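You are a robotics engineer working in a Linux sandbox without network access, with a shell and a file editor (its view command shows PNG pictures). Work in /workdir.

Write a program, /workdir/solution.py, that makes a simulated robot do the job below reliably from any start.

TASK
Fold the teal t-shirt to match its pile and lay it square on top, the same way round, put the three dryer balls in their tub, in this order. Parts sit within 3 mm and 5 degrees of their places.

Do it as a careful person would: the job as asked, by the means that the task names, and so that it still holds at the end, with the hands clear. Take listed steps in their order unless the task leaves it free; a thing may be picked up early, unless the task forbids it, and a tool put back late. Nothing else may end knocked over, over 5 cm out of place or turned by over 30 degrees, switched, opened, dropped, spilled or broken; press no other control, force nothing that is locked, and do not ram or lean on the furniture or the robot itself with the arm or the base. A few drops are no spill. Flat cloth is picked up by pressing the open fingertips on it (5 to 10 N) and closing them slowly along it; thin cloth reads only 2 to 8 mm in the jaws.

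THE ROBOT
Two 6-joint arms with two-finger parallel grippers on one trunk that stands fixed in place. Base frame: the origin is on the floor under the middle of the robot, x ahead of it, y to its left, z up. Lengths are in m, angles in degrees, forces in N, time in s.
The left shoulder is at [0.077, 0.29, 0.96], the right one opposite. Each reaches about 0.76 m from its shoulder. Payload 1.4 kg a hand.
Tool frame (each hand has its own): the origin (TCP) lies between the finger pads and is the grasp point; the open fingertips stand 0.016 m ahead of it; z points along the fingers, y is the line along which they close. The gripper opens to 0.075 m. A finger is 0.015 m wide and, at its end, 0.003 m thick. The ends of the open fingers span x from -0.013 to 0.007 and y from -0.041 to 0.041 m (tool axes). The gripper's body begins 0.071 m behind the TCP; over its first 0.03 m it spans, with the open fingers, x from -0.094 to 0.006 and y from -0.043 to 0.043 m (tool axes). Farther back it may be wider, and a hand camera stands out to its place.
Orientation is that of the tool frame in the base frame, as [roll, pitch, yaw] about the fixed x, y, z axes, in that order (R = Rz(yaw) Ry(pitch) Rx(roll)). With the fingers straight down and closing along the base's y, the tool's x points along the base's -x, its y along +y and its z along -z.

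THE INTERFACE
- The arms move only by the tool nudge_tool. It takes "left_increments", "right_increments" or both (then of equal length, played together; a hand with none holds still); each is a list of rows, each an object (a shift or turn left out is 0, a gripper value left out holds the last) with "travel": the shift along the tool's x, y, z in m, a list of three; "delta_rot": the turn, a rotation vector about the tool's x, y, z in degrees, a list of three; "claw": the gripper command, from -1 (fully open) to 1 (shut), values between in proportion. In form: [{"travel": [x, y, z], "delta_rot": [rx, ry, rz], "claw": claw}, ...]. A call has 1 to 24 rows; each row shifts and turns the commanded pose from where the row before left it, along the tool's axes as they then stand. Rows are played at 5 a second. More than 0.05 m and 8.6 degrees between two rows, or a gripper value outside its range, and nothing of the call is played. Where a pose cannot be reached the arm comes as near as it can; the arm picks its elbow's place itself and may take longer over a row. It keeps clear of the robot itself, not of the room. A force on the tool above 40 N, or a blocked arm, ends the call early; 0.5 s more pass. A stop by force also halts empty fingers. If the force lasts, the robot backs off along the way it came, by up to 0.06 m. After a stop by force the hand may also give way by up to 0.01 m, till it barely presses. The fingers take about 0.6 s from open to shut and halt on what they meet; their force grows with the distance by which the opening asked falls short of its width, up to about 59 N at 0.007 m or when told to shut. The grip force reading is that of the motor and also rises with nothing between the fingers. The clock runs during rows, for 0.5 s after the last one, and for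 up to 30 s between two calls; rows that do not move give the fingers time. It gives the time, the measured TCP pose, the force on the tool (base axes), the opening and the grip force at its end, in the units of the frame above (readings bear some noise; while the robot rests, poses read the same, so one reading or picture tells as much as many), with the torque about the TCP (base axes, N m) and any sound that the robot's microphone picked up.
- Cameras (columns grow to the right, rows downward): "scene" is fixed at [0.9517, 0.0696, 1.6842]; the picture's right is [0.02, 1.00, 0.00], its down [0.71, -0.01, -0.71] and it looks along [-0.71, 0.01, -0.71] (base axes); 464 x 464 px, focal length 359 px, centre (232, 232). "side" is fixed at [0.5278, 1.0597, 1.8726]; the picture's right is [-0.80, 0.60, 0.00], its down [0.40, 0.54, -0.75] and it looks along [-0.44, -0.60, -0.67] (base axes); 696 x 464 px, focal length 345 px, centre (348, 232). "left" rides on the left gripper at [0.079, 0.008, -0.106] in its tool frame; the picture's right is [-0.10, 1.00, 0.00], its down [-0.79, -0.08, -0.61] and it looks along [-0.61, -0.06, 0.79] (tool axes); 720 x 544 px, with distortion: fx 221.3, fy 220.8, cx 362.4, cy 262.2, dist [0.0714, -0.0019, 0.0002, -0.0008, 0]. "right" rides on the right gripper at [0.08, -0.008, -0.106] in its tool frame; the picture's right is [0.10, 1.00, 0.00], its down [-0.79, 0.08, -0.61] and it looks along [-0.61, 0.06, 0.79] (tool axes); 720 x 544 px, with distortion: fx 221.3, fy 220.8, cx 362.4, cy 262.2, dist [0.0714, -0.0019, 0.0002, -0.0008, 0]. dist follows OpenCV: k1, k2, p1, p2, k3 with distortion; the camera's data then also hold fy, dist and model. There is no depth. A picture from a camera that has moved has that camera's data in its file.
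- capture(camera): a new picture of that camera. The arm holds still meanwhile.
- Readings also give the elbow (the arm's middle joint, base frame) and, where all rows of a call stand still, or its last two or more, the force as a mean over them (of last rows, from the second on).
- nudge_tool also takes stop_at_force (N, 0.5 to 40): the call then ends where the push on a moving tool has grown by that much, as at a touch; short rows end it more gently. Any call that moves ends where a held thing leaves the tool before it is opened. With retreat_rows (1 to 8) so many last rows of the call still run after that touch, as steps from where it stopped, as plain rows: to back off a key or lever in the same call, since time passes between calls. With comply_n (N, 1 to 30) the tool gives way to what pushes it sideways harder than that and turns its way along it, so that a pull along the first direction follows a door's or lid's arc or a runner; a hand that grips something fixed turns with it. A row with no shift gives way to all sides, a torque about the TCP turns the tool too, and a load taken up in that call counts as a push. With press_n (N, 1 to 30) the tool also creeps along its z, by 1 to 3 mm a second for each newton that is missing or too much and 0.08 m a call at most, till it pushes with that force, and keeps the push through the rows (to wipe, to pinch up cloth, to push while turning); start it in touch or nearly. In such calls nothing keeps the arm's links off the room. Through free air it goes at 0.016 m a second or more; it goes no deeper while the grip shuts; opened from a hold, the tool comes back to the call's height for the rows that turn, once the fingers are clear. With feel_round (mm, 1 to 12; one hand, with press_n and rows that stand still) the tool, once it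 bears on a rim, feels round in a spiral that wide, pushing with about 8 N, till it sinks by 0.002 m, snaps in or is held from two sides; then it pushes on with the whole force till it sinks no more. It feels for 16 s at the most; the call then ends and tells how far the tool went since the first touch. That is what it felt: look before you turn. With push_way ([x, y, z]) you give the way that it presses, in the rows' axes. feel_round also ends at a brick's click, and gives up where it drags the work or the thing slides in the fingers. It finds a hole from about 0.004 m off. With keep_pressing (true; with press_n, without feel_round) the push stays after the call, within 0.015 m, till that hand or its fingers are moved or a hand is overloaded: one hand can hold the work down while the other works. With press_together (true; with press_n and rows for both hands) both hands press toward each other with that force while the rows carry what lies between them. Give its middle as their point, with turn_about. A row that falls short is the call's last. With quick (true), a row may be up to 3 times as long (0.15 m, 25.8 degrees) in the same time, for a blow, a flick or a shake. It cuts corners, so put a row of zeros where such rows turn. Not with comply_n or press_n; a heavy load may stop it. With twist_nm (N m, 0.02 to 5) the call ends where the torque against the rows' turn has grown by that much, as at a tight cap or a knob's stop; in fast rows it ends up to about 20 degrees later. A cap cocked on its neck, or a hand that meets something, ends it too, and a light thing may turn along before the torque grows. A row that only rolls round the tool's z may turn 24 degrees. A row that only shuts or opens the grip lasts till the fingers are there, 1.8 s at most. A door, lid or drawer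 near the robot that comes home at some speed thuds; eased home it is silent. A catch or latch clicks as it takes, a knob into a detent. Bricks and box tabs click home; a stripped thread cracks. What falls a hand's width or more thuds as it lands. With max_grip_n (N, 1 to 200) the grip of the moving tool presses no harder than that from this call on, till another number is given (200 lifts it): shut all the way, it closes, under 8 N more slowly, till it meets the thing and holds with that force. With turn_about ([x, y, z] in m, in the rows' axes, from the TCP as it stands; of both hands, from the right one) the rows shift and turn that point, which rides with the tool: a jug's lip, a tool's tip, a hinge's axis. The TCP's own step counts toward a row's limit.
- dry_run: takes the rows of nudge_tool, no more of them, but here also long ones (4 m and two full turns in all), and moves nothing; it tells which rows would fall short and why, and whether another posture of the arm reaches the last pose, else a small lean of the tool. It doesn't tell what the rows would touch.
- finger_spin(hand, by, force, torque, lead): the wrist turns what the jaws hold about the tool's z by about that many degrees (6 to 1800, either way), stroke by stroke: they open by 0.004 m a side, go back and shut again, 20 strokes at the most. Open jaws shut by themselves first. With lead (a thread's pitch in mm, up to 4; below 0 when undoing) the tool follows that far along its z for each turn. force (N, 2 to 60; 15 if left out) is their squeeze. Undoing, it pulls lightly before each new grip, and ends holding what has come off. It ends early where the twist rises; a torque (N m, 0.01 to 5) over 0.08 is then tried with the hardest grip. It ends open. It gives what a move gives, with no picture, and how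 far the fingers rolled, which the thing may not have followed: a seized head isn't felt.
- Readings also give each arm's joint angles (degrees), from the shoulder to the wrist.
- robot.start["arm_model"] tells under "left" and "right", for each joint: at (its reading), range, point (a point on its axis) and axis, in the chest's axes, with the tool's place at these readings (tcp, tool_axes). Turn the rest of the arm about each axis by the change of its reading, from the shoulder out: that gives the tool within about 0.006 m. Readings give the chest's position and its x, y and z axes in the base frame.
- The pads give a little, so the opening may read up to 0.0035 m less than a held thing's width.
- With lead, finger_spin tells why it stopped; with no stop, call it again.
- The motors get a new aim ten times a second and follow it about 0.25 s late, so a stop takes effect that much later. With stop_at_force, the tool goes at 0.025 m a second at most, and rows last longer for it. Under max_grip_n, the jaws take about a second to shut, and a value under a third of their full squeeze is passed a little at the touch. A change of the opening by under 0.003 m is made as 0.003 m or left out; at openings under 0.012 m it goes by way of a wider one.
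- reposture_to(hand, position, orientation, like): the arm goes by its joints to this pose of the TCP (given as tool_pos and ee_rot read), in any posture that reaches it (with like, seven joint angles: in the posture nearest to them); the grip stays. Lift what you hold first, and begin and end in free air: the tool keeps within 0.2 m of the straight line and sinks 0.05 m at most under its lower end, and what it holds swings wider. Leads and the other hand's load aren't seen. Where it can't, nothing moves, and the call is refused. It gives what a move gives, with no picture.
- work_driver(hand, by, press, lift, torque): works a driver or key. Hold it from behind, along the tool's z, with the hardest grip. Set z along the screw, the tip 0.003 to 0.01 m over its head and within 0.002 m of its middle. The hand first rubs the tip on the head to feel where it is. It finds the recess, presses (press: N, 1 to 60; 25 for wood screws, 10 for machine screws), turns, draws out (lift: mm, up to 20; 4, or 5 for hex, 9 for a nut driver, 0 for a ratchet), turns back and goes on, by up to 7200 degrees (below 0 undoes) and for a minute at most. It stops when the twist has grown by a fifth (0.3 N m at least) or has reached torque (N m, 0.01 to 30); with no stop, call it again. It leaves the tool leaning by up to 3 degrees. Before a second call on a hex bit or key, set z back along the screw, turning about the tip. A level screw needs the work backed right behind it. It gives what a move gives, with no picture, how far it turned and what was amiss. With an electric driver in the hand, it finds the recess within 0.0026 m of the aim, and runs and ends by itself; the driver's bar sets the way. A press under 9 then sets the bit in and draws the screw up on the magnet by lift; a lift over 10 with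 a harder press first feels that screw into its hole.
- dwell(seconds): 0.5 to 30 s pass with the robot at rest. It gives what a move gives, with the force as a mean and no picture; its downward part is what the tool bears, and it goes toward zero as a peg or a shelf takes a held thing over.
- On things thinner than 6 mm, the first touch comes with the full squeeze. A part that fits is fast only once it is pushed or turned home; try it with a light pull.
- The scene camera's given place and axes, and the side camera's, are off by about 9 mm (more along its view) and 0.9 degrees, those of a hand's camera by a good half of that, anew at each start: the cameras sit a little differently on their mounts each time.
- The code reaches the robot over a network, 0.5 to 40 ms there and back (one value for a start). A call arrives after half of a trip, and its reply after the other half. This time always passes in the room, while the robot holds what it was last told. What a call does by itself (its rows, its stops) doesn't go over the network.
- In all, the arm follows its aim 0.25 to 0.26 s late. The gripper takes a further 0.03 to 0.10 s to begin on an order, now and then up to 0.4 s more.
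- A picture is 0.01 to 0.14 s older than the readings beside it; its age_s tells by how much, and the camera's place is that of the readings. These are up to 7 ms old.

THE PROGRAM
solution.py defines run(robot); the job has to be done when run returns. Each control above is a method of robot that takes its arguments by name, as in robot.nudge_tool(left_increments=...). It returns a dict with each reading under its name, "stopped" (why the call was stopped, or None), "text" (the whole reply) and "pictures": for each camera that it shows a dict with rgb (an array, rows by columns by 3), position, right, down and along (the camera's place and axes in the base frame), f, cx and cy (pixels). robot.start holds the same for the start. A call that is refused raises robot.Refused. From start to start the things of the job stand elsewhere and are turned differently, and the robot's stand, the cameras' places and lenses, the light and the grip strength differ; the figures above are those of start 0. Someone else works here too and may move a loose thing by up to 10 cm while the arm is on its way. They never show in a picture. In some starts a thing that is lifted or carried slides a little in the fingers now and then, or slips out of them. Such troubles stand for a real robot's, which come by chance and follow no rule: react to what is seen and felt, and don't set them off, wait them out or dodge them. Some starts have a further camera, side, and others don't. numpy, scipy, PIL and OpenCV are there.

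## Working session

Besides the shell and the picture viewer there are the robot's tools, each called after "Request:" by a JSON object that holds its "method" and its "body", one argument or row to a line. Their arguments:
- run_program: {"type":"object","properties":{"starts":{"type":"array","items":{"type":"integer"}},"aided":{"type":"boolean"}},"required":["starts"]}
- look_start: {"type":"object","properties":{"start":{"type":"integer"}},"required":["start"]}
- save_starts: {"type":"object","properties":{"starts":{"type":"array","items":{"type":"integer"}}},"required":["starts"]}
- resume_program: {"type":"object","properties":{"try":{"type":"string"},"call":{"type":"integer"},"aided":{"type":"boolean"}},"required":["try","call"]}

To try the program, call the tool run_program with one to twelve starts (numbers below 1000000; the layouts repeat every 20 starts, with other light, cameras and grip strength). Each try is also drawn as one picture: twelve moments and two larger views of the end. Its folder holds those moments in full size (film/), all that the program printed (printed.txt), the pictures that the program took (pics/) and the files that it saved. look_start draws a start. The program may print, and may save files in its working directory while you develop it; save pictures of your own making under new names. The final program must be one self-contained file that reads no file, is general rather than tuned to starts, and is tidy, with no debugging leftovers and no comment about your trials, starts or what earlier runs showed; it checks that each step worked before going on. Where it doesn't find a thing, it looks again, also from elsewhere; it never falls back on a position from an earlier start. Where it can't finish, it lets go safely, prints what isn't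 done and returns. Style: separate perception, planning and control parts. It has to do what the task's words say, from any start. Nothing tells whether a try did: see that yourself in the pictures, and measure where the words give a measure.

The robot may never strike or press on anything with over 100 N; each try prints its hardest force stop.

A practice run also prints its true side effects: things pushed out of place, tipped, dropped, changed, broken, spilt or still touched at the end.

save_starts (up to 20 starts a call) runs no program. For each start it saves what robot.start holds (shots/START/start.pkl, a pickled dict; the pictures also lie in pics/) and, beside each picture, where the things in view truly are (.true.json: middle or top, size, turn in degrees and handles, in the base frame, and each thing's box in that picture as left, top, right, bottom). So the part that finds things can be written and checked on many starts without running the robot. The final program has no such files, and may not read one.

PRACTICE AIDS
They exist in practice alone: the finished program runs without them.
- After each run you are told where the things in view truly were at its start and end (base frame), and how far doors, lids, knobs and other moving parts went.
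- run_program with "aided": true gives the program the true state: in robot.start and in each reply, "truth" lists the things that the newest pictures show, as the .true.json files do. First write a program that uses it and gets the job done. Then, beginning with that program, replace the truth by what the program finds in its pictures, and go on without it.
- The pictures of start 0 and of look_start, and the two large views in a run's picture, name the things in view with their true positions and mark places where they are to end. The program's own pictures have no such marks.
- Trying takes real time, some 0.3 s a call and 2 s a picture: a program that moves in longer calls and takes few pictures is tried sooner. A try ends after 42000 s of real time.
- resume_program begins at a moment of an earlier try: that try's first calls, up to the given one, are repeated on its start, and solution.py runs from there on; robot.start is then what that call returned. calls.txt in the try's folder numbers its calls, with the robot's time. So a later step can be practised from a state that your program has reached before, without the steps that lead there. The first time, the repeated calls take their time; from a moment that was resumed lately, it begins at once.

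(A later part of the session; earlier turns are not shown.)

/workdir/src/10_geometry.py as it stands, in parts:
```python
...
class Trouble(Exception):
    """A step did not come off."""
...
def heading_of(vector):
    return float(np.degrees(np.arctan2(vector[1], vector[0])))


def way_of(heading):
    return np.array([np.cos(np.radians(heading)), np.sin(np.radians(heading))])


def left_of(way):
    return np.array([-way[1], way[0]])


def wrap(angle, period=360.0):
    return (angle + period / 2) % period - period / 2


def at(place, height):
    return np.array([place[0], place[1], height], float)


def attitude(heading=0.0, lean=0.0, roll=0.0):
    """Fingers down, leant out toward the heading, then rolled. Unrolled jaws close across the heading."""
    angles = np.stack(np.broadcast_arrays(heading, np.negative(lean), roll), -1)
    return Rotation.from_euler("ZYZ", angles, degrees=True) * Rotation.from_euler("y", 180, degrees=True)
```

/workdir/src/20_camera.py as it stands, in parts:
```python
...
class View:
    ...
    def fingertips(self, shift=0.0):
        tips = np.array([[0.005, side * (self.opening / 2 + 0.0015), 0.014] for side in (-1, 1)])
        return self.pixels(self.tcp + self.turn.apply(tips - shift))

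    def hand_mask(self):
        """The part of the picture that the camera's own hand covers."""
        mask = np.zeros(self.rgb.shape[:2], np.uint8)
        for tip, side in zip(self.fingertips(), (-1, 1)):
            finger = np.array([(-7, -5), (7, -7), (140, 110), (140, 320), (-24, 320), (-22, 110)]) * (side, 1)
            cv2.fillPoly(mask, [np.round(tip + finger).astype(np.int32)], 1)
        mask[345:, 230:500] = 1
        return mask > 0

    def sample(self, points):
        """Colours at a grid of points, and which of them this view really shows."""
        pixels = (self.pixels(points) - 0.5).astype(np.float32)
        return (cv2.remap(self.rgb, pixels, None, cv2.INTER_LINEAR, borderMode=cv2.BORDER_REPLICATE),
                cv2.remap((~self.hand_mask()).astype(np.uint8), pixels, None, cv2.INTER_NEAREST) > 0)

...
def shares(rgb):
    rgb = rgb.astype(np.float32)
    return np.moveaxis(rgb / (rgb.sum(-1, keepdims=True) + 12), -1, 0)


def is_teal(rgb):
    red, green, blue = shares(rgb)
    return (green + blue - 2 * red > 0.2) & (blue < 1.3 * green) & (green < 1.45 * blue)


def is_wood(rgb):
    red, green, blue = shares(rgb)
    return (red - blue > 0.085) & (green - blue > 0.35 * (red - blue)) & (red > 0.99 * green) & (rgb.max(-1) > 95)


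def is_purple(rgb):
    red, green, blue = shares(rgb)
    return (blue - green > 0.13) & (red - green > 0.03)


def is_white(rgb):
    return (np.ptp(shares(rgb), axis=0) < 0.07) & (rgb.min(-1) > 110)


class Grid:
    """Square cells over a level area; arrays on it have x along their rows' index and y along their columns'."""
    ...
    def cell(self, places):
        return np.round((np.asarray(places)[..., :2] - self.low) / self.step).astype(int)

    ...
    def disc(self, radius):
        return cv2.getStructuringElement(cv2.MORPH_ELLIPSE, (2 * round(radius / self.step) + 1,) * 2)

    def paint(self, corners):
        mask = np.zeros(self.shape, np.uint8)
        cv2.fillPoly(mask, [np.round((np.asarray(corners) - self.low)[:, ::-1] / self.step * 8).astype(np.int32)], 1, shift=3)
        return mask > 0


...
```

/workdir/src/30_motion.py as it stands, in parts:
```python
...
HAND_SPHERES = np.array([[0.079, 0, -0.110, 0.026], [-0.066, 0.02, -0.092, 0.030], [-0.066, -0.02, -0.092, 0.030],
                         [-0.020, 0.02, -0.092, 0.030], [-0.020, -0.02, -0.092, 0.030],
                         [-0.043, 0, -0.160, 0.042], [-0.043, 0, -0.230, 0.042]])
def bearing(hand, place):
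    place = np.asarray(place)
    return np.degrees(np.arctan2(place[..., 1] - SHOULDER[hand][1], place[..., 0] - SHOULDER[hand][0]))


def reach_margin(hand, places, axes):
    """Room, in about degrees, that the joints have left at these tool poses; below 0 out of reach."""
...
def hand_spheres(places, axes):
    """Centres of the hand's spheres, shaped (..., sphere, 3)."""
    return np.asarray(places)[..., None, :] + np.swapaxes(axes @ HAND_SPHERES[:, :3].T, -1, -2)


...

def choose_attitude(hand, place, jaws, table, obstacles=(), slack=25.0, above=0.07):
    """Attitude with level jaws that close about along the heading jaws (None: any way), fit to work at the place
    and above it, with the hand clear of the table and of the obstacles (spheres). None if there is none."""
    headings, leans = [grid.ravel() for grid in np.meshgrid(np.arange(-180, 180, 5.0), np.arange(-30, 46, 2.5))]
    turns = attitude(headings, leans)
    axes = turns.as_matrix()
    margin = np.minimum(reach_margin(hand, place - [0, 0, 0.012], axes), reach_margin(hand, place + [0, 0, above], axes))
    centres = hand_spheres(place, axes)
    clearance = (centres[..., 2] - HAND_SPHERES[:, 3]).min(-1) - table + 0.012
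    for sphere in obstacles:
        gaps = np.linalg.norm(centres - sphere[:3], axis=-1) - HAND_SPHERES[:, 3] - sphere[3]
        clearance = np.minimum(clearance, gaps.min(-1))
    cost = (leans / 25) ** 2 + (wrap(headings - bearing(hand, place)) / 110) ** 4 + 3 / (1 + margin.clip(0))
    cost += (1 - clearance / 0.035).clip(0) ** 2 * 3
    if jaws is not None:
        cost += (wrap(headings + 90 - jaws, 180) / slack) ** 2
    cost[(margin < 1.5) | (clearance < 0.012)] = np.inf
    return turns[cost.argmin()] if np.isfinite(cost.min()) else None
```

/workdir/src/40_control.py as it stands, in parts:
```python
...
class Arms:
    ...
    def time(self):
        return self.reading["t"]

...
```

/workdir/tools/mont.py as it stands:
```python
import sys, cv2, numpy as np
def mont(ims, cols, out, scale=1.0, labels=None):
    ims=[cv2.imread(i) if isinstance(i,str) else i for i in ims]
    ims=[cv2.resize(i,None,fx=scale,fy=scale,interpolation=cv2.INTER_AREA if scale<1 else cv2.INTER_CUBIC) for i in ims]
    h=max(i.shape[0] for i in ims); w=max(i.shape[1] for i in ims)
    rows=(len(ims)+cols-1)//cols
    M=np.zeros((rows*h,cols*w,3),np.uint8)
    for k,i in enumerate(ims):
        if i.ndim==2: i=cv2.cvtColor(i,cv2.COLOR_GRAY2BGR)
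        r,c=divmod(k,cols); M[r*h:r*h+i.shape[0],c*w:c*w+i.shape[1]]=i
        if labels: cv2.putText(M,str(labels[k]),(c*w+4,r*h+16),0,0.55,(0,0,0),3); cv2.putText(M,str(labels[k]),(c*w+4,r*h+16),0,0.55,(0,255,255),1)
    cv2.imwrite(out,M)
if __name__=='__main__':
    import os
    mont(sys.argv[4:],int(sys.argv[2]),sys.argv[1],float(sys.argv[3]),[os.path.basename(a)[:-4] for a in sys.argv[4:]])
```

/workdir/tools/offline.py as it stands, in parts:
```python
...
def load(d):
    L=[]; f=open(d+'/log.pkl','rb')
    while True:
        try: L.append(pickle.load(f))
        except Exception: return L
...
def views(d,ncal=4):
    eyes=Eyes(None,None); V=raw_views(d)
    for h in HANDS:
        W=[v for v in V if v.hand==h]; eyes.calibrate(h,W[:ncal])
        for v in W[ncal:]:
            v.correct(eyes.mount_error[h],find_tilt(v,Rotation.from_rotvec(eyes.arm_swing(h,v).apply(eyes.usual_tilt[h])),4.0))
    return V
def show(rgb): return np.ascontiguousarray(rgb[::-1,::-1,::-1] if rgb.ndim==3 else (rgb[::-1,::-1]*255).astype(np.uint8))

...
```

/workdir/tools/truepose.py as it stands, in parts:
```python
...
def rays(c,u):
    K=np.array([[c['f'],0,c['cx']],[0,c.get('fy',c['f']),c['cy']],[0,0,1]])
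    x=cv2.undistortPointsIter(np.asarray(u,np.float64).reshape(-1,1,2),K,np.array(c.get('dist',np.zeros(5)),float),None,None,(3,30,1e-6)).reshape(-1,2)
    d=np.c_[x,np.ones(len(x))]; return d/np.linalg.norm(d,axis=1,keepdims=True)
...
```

View /workdir/view/a.png

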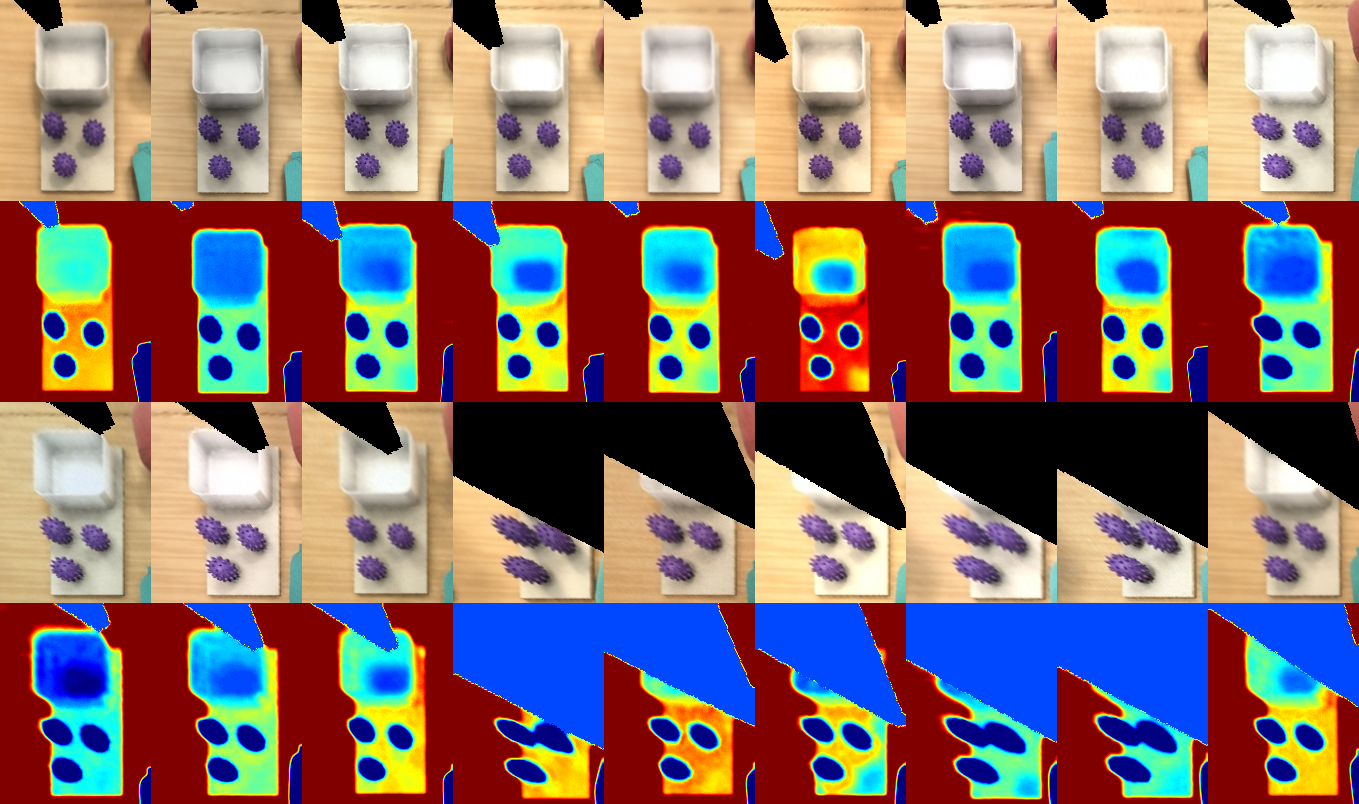

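View /workdir/view/b.png

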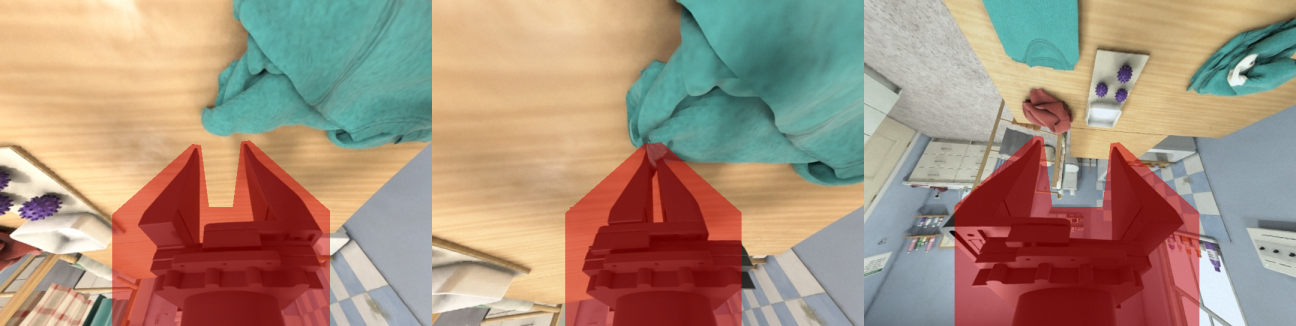

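```bash
cd /workdir; python - <<'E'
s=open('src/20_camera.py').read()
s=s.replace("finger = np.array([(-7, -5), (7, -7), (140, 110), (140, 320), (-24, 320), (-22, 110)]) * (side, 1)","finger = np.array([(-7, -5), (7, -7), (width, 115), (width, 320), (-24, 320), (-22, 110)]) * (side, 1)")
s=s.replace("        for tip, side in zip(self.fingertips(), (-1, 1)):","        width = 80 + 1000 * self.opening\n        for tip, side in zip(self.fingertips(), (-1, 1)):")
s=s.replace("mask[345:, 230:500] = 1","mask[340:, 225:535] = 1")
open('src/20_camera.py','w').write(s)
s=open('src/30_motion.py').read()
a=s.index('def choose_attitude')
s=s[:a]+'''def fingertip_offset(axes):
    """From the TCP to the middle of the fingertips' lowest edge."""
    lowest = -0.003 - 0.009 * np.clip(axes[..., 2, 0] / 0.2, -1, 1)
    return axes[..., 0] * lowest[..., None] + axes[..., 2] * 0.016


ATTITUDES = attitude(*[grid.ravel() for grid in np.meshgrid(
    np.arange(-180, 180, 7.5), np.r_[0:46:3, 50:81:6], np.arange(-180, 180, 30.0))])


def choose_attitude(hand, tip, floor, obstacles=(), jaws=None, slack=25.0, like=None, tilt=1.0, above=0.07):
    """The best attitude for working with the fingertips at tip, and a little above it; None if there is none.

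    The hand stays clear of the floor and of the obstacles (spheres). Its jaws close about along the heading jaws
    and stand no more than tilt degrees off level; like is an attitude to stay near."""
    axes = ATTITUDES.as_matrix()
    fit = np.flatnonzero(np.abs(axes[:, 2, 1]) < np.sin(np.radians(tilt)) + 1e-6)
    axes = axes[fit]
    places = tip - fingertip_offset(axes)
    margin = np.minimum(reach_margin(hand, places - [0, 0, 0.012], axes), reach_margin(hand, places + [0, 0, above], axes))
    centres = hand_spheres(places, axes)
    clearance = (centres[..., 2] - HAND_SPHERES[:, 3]).min(-1) - floor + 0.01
    for sphere in obstacles:
        gaps = np.linalg.norm(centres - sphere[:3], axis=-1) - HAND_SPHERES[:, 3] - sphere[3]
        clearance = np.minimum(clearance, gaps.min(-1))
    lean, slant = np.degrees(np.arccos(np.clip(-axes[:, 2, 2], -1, 1))), np.degrees(np.arcsin(np.abs(axes[:, 2, 1]).clip(0, 1)))
    roll = wrap(np.degrees(np.arctan2(-axes[:, 1, 0], -axes[:, 0, 0])) - bearing(hand, tip))
    cost = (lean / 25) ** 2 + (slant / 25) ** 2 + (roll / 110) ** 4 + 3 / (1 + margin.clip(0))
    cost += 3 * (1 - clearance / 0.035).clip(0) ** 2
    if jaws is not None:
        cost += (wrap(np.degrees(np.arctan2(axes[:, 1, 1], axes[:, 0, 1])) - jaws, 180) / slack) ** 2
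    if like is not None:
        cost += (np.degrees((ATTITUDES[fit] * like.inv()).magnitude()) / 40) ** 2
    cost[(margin < 1.5) | (clearance < 0.012)] = np.inf
    return ATTITUDES[fit[cost.argmin()]] if np.isfinite(cost.min()) else None
'''
open('src/30_motion.py','w').write(s)
E
cat > src/22_scene.py <<'E'


# ======================================================================================
# Perception: the table and the things on it
# ======================================================================================

WORK_AREA = Grid((0.12, -0.7), (0.9, 0.7))
BALL_RADIUS = 0.0245


@dataclass
class Box:
    """A level rectangle: its middle, the way of its length, length, width and height above the floor."""
    middle: np.ndarray
    way: np.ndarray
    length: float
    width: float
    height: float

    def place(self, along, across):
        return self.middle + along * self.way + across * left_of(self.way)

    def local(self, places):
        return (np.asarray(places)[..., :2] - self.middle) @ np.column_stack([self.way, left_of(self.way)])

    def corners(self, margin=0.0):
        return np.array([self.place(a * (self.length / 2 + margin), b * (self.width / 2 + margin))
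                         for a, b in ((-1, -1), (-1, 1), (1, 1), (1, -1))])


@dataclass
class Table:
    """The top's height, its near and left edges, and where the free part in front of the robot ends on the right."""
    height: float
    near: float
    left: float
    right: float


def blobs(grid, mask, least_area):
    """The connected parts of a mask, largest first."""
    count, labels, stats, _ = cv2.connectedComponentsWithStats(mask.astype(np.uint8))
    order = 1 + np.argsort(-stats[1:, cv2.CC_STAT_AREA])
    return [labels == index for index in order if stats[index, cv2.CC_STAT_AREA] * grid.step ** 2 > least_area]


def morph(grid, mask, operation, radius):
    return cv2.morphologyEx(mask.astype(np.uint8), operation, grid.disc(radius)) > 0


def places_of(grid, mask):
    return grid.place(np.argwhere(mask))


def footprint(views, grid, height, test):
    """Cells that pass a colour test in all the views that show them, and the cells that are shown at all."""
    points = grid.points(height)
    passed, seen = np.ones(grid.shape, bool), np.zeros(grid.shape, bool)
    for view in views:
        rgb, shown = view.sample(points)
        passed &= test(rgb) | ~shown
        seen |= shown
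    return passed & seen, seen


def find_height(views, grid, heights, test):
    """The height at which the views agree best about what passes a colour test."""
    def discord(height):
        samples = [view.sample(grid.points(height)) for view in views]
        shown = np.sum([shown for _, shown in samples], axis=0)
        passed = np.sum([test(rgb) & shown for rgb, shown in samples], axis=0)
        return (passed * (shown - passed)).sum() / max((passed * (shown - 1)).sum(), 1) if (passed > 1).any() else 1.0

    return float(min(heights, key=discord))


def box_around(grid, mask, toward, height, trim=0.015):
    """The rectangle that a blob fills, its length about along toward; small bumps on its sides are left out."""
    places = places_of(grid, mask)
    best = None
    for heading in heading_of(toward) + np.arange(-45.0, 45.0, 1.0):
        axes = np.column_stack([way_of(heading), left_of(way_of(heading))])
        low, high = np.quantile(places[::3] @ axes, [trim, 1 - trim], axis=0)
        if best is None or np.prod(high - low) < np.prod(best[2]):
            best = axes @ (low + high) / 2, axes[:, 0], high - low
    return Box(best[0], best[1], *(best[2] / (1 - 2 * trim)), height)


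def find_table(views):
    coarse = Grid((0.15, -0.7), (0.9, 0.7), 0.006)
    height = find_height(views, coarse, np.arange(0.6, 0.9, 0.02), is_wood)
    return find_height(views, coarse, height + np.arange(-0.02, 0.021, 0.004), is_wood)


def find_free_part(views, height):
    grid = WORK_AREA
    bare, _ = footprint(views, grid, height, lambda rgb: is_wood(rgb) | is_teal(rgb))
    parts = blobs(grid, morph(grid, bare, cv2.MORPH_OPEN, 0.006), 0.2)
    if not parts:
        raise Trouble("no table in sight")
    top = parts[0]
    near = grid.low[0] + grid.step * np.median(top.argmax(0)[top.any(0)][100:-100])
    rows = top[grid.cell([near + 0.05, 0])[0]:grid.cell([near + 0.5, 0])[0]]
    left = grid.low[1] + grid.step * np.median(rows.shape[1] - 1 - rows[:, ::-1].argmax(1))
    taken = ~morph(grid, top, cv2.MORPH_CLOSE, 0.004)
    taken[:grid.cell([near + 0.03, 0])[0]] = taken[grid.cell([near + 0.55, 0])[0]:] = False
    taken[:, grid.cell([0, left - 0.03])[1]:] = False
    things = [places_of(grid, part)[:, 1] for part in blobs(grid, morph(grid, taken, cv2.MORPH_OPEN, 0.02), 0.015)]
    return Table(height, near, left, max([np.quantile(thing, 0.98) for thing in things], default=-0.3))


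def find_cloths(views, height, grid=WORK_AREA):
    """The teal things, each as the mask of its outline and the mask of the white print on it."""
    cloth, _ = footprint(views, grid, height, lambda rgb: is_teal(rgb) | is_white(rgb))
    dyed = cloth & ~footprint(views, grid, height, lambda rgb: ~is_teal(rgb))[0]
    found = []
    for part in blobs(grid, morph(grid, dyed, cv2.MORPH_CLOSE, 0.004), 0.008):
        hull = grid.paint(cv2.convexHull(places_of(grid, part).astype(np.float32))[:, 0])
        near = morph(grid, part, cv2.MORPH_DILATE, 0.004)
        for patch in blobs(grid, morph(grid, hull & cloth & ~part, cv2.MORPH_OPEN, 0.004), 0.0002):
            rim = morph(grid, patch, cv2.MORPH_DILATE, 0.004) & ~patch
            if near[rim].mean() > 0.55:
                part = part | morph(grid, patch, cv2.MORPH_DILATE, 0.004) & hull
        whole = ndimage.binary_fill_holes(part)
        found.append((whole, whole & morph(grid, cloth & ~dyed, cv2.MORPH_OPEN, 0.004)))
    return found


def find_pile(views, table, top=None):
    """The top of the pile, its length pointing from the printed fold to the collar."""
    def fullness(cloth):
        box = box_around(WORK_AREA, cloth[0], (1, 0), 0.0)
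        return (cloth[0] & WORK_AREA.paint(box.corners())).sum() / (cloth[0] | WORK_AREA.paint(box.corners())).sum()

    cloths = find_cloths(views, top or table.height + 0.03)
    if not cloths:
        return None
    outline, printed = max(cloths, key=fullness)
    if fullness((outline, printed)) < 0.88 or not printed.any():
        return None
    middle, mark = places_of(WORK_AREA, outline).mean(0), places_of(WORK_AREA, printed).mean(0)
    if top is not None:
        return box_around(WORK_AREA, outline, middle - mark, top)
    around = Grid(mark - 0.09, mark + 0.09)
    return find_pile(views, table, find_height(views, around, table.height + np.arange(0.01, 0.12, 0.003), is_white))


def find_balls(views, height, grid=WORK_AREA):
    """Middles of the purple balls, taken to lie at this height."""
    purple, _ = footprint(views, grid, height, is_purple)
    depth = ndimage.distance_transform_edt(morph(grid, purple, cv2.MORPH_CLOSE, 0.004)) * grid.step
    depth = cv2.GaussianBlur(depth, (0, 0), 0.003 / grid.step)
    balls = []
    while depth.max() > 0.4 * BALL_RADIUS and len(balls) < 6:
        peak = grid.place(np.unravel_index(depth.argmax(), depth.shape))
        apart = np.linalg.norm(grid.points(height)[..., :2] - peak, axis=-1)
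        core = depth * (apart < 0.6 * BALL_RADIUS) > 0.7 * depth.max()
        balls.append(at(places_of(grid, core).mean(0), height))
        depth[apart < 1.35 * BALL_RADIUS] = 0
    return balls


def yellowness(rgb):
    red, _, blue = shares(cv2.GaussianBlur(rgb, (0, 0), 1.5))
    return red - blue


def find_board_tint(view, balls):
    """How yellow the board looks round the balls."""
    ring = np.array([way_of(heading) * 1.6 * BALL_RADIUS for heading in range(0, 360, 6)])
    rgb, shown = view.sample(np.array([ball + np.pad(ring, ((0, 0), (0, 1))) for ball in balls]))
    red, _, blue = shares(rgb)
    tints = (red - blue)[shown & ~is_purple(rgb)]
    return float(np.quantile(tints, 0.35)) if len(tints) else None


def find_tub(view, height, board_tint, grid=WORK_AREA):
    """The tub: a roundish rectangle that is whiter than the board it stands on."""
    rgb, shown = view.sample(grid.points(height))
    white = shown & (yellowness(rgb) < board_tint - 0.016) & ~is_teal(rgb)
    purple = morph(grid, is_purple(rgb), cv2.MORPH_DILATE, 0.006)
    best = None
    for part in blobs(grid, morph(grid, white & ~purple & (rgb.min(-1) > 70), cv2.MORPH_OPEN, 0.008), 0.003):
        hull = grid.paint(cv2.convexHull(places_of(grid, part).astype(np.float32))[:, 0])
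        box = box_around(grid, hull, (1, 0), height)
        rim = morph(grid, hull, cv2.MORPH_DILATE, 0.012) & ~hull
        if 0.09 < min(box.length, box.width) and max(box.length, box.width) < 0.2 and shown[rim].mean() > 0.93 \
                and is_wood(rgb)[rim].mean() > 0.1 and (best is None or part.sum() > best[0]):
            best = part.sum(), box
    return best and best[1]
E
cat > tools/t_scene.py <<'E'
exec(open('/workdir/tools/offline.py').read())
for d in sorted(glob.glob('/workdir/runs/00[67]_start*')):
    V=views(d)[:8]; t=time.time(); L=load(d); tr=L[0]['truth']; R=[v for v in V if v.hand=='right']
    h=find_table(V); tb=find_free_part(V,0.74); t1=time.time()-t
    p=find_pile(V,tb); P=[x for x in tr if x['name'].startswith('folded')][0]
    p2=find_pile([R[0],R[3]],tb,p.height) if p else None
    bh=find_height(V,Grid((0.3,-0.4),(0.8,0.1),0.003),np.arange(0.75,0.81,0.003),is_purple); B=find_balls(R,bh)
    TB=np.array([x['centre'] for x in tr if x['name']=='dryer ball']); tint=find_board_tint(R[1],B); tub=find_tub(R[1],bh,tint)
    print(d[-8:],'h %.3f near %.3f left %.3f right %.3f'%(h,tb.near,tb.left,tb.right),'| pile',*[(np.round((q.middle-P['centre'][:2])*1000),round(heading_of(q.way)-P['turn']-90 if 'turn' in P else heading_of(q.way)),round(q.length*1000),round(q.width*1000),round(q.height*1000)) for q in (p,p2) if q],'| balls %.3f'%bh,[round(1000*np.linalg.norm(TB[:,:2]-b[:2],axis=1).min()) for b in B],'| tub',tub and (np.round((tub.middle-[0.675,-0.15])*1000),round(tub.length*1000),round(tub.width*1000),round(heading_of(tub.way))),'%.1f %.1f'%(t1,time.time()-t))
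print(P)
E
python tools/t_scene.py 2>&1 | sed 's/np.float64//g; s/array//g'
```

```text
6_start0 h 0.752 near 0.222 left 0.594 right 0.338 | pile (([ 2., -5.]), 4, 221, 205, 762) (([ 3., -5.]), 5, 223, 203, 762) | balls 0.774 [6, 7, 9] | tub None 0.9 3.2
6_start1 h 0.756 near 0.222 left 0.594 right 0.314 | pile (([-7.,  1.]), 0, 215, 192, 783) (([-8.,  1.]), -3, 213, 193, 783) | balls 0.777 [2, 1, 2] | tub (([0., 0.]), 146, 136, 0) 0.8 3.1
6_start2 h 0.748 near 0.222 left 0.596 right 0.326 | pile (([-1., -4.]), -9, 221, 203, 771) (([ 1., -5.]), -8, 224, 203, 771) | balls 0.774 [5, 6, 7] | tub (([15.,  6.]), 144, 144, 0) 0.9 3.2
6_start3 h 0.752 near 0.222 left 0.594 right 0.318 | pile (([-0., -3.]), 1, 222, 202, 771) (([-1., -3.]), 2, 221, 200, 771) | balls 0.777 [3, 3, 3] | tub None 0.9 3.2
6_start7 h 0.752 near 0.224 left 0.594 right 0.354 | pile (([-9., -1.]), 3, 215, 190, 786) (([-12.,  -2.]), 4, 210, 189, 786) | balls 0.774 [3, 4, 3] | tub (([9., 4.]), 144, 144, -2) 0.9 3.3
6_start9 h 0.748 near 0.222 left 0.592 right 0.502 | pile | balls 0.771 [0, 4] | tub (([16.,  8.]), 146, 148, 0) 0.9 2.0
_start11 h 0.752 near 0.224 left 0.596 right 0.360 | pile (([-0., -7.]), -1, 224, 203, 771) (([-1., -7.]), -3, 222, 203, 771) | balls 0.774 [5, 7, 7] | tub (([12.,  6.]), 153, 143, 2) 0.9 3.3
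_start14 h 0.752 near 0.222 left 0.596 right 0.300 | pile | balls 0.777 [2, 3, 2] | tub (([6., 2.]), 147, 143, -2) 0.9 2.0
{'name': 'folded teal t-shirt', 'centre': [0.404, -0.371, 0.771], 'size': [0.215, 0.244, 0.021], 'yaw': -88.0, 'tilt': 0, 'foot_top_z': [0.761, 0.781]}
```

```bash
cd /workdir; python - <<'E'
exec(open('/workdir/tools/offline.py').read())
T=[]
for d in ('006_start9','007_start14','006_start0'):
    V=views('/workdir/runs/'+d)[:8]; g=WORK_AREA
    bare,_=footprint(V,g,0.74,lambda rgb:is_wood(rgb)|is_teal(rgb))
    cl,_=footprint(V,g,0.77,lambda rgb:is_teal(rgb)|is_white(rgb)); pu,_=footprint(V[1::2],g,0.773,is_purple)
    im=np.dstack([bare*100+pu*150,cl*200,pu*250]).astype(np.uint8)
    for o,p in find_cloths(V,0.77): im[o&~morph(g,o,cv2.MORPH_ERODE,0.002)]=255; im[p]=(255,255,0)
    T.append(show(im)); v=V[1]
    c=v.rgb; m=np.dstack([is_wood(c)*200+is_purple(c)*120,is_teal(c)*200,is_purple(c)*255]).astype(np.uint8); m[is_white(c)]=200
    T.append(np.hstack([c[:,:,::-1],m[:,:,::-1]])[:390:1,::2][:,:700])
mont(T,2,'view/a.png')
E
```

```text
(no output)
```

View /workdir/view/a.png

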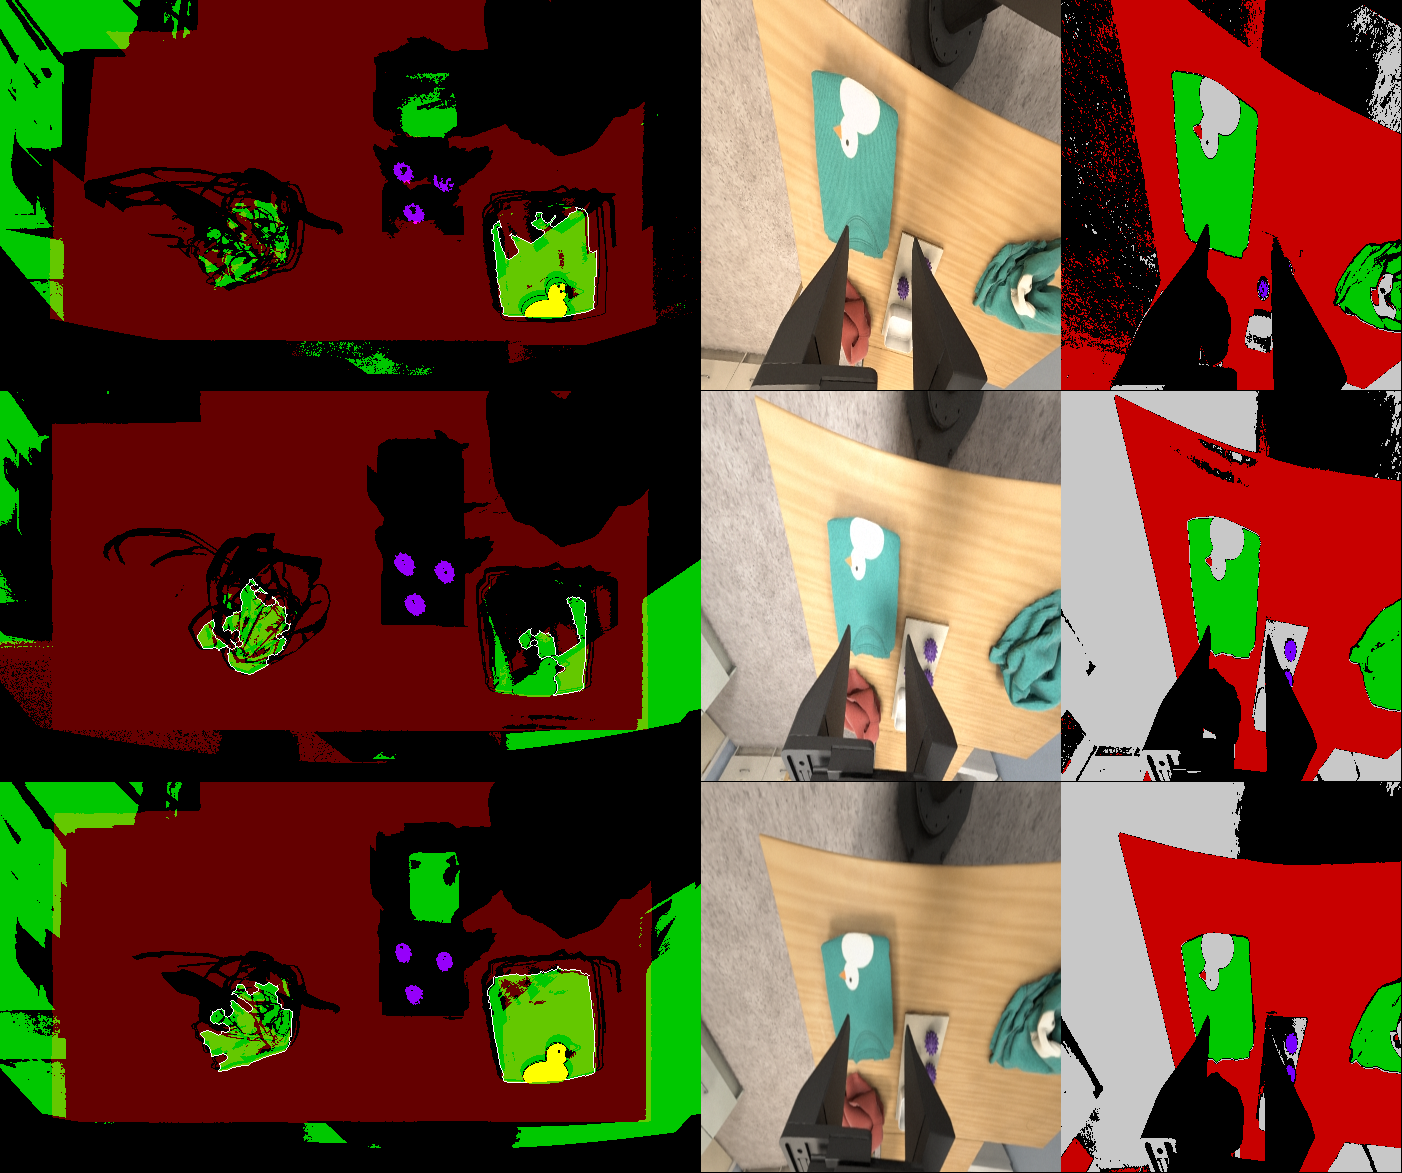

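```bash
cd /workdir; python - <<'E'
exec(open('/workdir/tools/offline.py').read())
def lc(c): c=c.reshape(-1,3).astype(float)+3; return np.c_[np.log(c[:,0]/c[:,1]),np.log(c[:,2]/c[:,1]),c[:,1]]
for d in sorted(glob.glob('/workdir/runs/00[67]_start*')):
    V=views(d)[:8]; P=[x for x in load(d)[0]['truth'] if x['name'].startswith('folded')][0]['centre']
    for v in (V[6],V[7],V[1]):
        o=[]
        for lo,hi,z in (((0.25,-0.05),(0.7,0.05),0.74),((P[0]-0.09,P[1]-0.01),(P[0]-0.07,P[1]+0.01),0.781),((P[0],P[1]-0.05),(P[0]+0.06,P[1]+0.05),0.781),((0.435,-0.22),(0.48,-0.18),0.749),((0.39,0.17),(0.45,0.25),0.8)):
            c,s=v.sample(Grid(lo,hi).points(z)); x=lc(c[s])
            o.append('%5.2f %5.2f %3.0f'%tuple(np.median(x,0)) if s.sum()>20 else ' '*15)
        print(d[-7:],v.hand[0],*o,np.quantile(x,[0.03,0.97],axis=0).T.ravel().round(2) if s.sum()>20 else '',sep=' | ')
E
```

```text
_start0 | l |  0.22 -0.35 190 |                 | -0.43 -0.10 158 |  0.09 -0.18 214 | -0.58 -0.11 129 | [ -0.63  -0.21  -0.17  -0.09  48.   146.  ]
_start0 | r |  0.21 -0.36 188 | -0.07 -0.07 234 | -0.56 -0.08 150 |  0.07 -0.15 217 |  0.02 -0.11 182 | [ -0.61   0.07  -0.23  -0.07  28.69 256.  ]
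_start0 | r |  0.22 -0.36 176 |  0.00 -0.02 248 | -0.56 -0.07 161 |  0.08 -0.16 181 |  0.02 -0.10 172 | [ -0.63   0.07  -0.24  -0.07  28.   243.  ]
_start1 | l |  0.17 -0.29 172 |                 | -0.50 -0.03 127 |  0.05 -0.10 188 | -0.64 -0.03 127 | [ -0.68  -0.5   -0.05  -0.02 107.1  139.  ]
_start1 | r |  0.17 -0.29 197 |  0.00  0.00 258 | -0.62 -0.01 152 |  0.03 -0.08 223 | -0.62 -0.07  69 | [ -0.75  -0.35  -0.22  -0.03  47.   147.  ]
_start1 | r |  0.17 -0.30 189 |  0.00 -0.01 256 | -0.62 -0.01 172 |  0.03 -0.09 182 | -0.63 -0.08  65 | [ -0.94  -0.38  -0.2   -0.03  20.41 150.  ]
_start2 | l |  0.15 -0.29 199 |                 | -0.44 -0.05 160 |  0.06 -0.11 213 | -0.60 -0.05 147 | [ -0.64  -0.46  -0.07  -0.04 134.   161.  ]
_start2 | r |  0.14 -0.31 212 | -0.02  0.00 251 | -0.60 -0.04 149 |  0.03 -0.10 229 | -0.59 -0.07 130 | [ -0.73  -0.35  -0.19  -0.03  36.   175.  ]
_start2 | r |  0.15 -0.31 201 | -0.02  0.00 241 | -0.60 -0.03 174 |  0.05 -0.12 176 | -0.60 -0.07 146 | [ -0.74  -0.34  -0.21  -0.03  32.09 187.  ]
_start3 | l |  0.19 -0.33 195 |                 | -0.45 -0.08 153 |  0.07 -0.14 215 | -0.58 -0.09 144 | [ -0.62  -0.45  -0.11  -0.07 129.1  157.  ]
_start3 | r |  0.17 -0.33 217 |  0.00  0.00 258 | -0.59 -0.05 175 |  0.01 -0.13 255 | -0.57 -0.11 129 | [ -0.71  -0.34  -0.18  -0.06  38.44 174.  ]
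_start3 | r |  0.20 -0.35 200 |  0.00  0.00 258 | -0.58 -0.05 194 |  0.06 -0.13 200 | -0.58 -0.11 125 | [ -0.71  -0.34  -0.23  -0.06  32.   175.  ]
_start7 | l |  0.12 -0.26 212 |                 | -0.47 -0.03 162 |  0.03 -0.08 228 | -0.61 -0.03 144 | [ -0.66  -0.35  -0.1   -0.02  54.1  161.  ]
_start7 | r |  0.13 -0.30 226 |  0.00  0.00 258 | -0.56 -0.03 173 |  0.03 -0.09 250 |  0.00 -0.05 224 | [ -0.56   0.07  -0.14   0.    45.47 258.  ]
_start7 | r |  0.18 -0.30 210 |  0.00  0.00 258 | -0.56 -0.03 193 |  0.08 -0.11 207 | -0.09 -0.04 149 | [ -0.64   0.06  -0.13  -0.    45.   258.  ]
_start9 | l |  0.19 -0.36 210 |                 | -0.43 -0.11 190 |  0.08 -0.19 226 | -0.54 -0.14 132 | [ -0.61   0.06  -0.21  -0.1   53.   188.  ]
_start9 | r |  0.23 -0.39 200 |  0.02 -0.03 252 | -0.53 -0.12 162 |  0.10 -0.18 225 | -0.26 -0.16 112 | [ -0.62   0.13  -0.39  -0.1   32.1  252.  ]
_start9 | r |  0.24 -0.40 197 | -0.22 -0.11 201 | -0.52 -0.12 186 |  0.12 -0.19 197 | -0.46 -0.15 139 | [ -0.58   0.08  -0.3   -0.06  40.1  258.  ]
start11 | l |  0.09 -0.27 235 |                 | -0.46 -0.02 200 |  0.00 -0.07 257 | -0.62 -0.03 143 | [ -0.68  -0.31  -0.08  -0.01  57.   187.9 ]
start11 | r |  0.18 -0.28 196 |  0.00  0.00 241 | -0.56 -0.01 173 |  0.04 -0.07 226 | -0.07 -0.03 125 | [ -0.69   0.06  -0.11   0.    33.   239.06]
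start11 | r |  0.18 -0.29 197 |  0.00  0.01 248 | -0.57 -0.01 188 |  0.06 -0.09 216 | -0.03 -0.04 133 | [ -0.74   0.06  -0.15   0.    26.97 248.  ]
start14 | l |  0.26 -0.36 189 |                 | -0.33 -0.13 139 |  0.16 -0.18 202 | -0.48 -0.13 116 | [ -0.54  -0.31  -0.16  -0.11  73.   142.  ]
start14 | r |  0.16 -0.31 199 | -0.02  0.01 243 | -0.57 -0.05 142 |  0.05 -0.12 216 | -0.57 -0.05 149 | [ -0.68  -0.41  -0.07  -0.03  80.   175.  ]
start14 | r |  0.16 -0.32 219 |  0.00  0.00 257 | -0.55 -0.05 197 |  0.07 -0.13 195 | -0.56 -0.05 171 | [ -0.76  -0.38  -0.07  -0.03  65.   198.  ]
```

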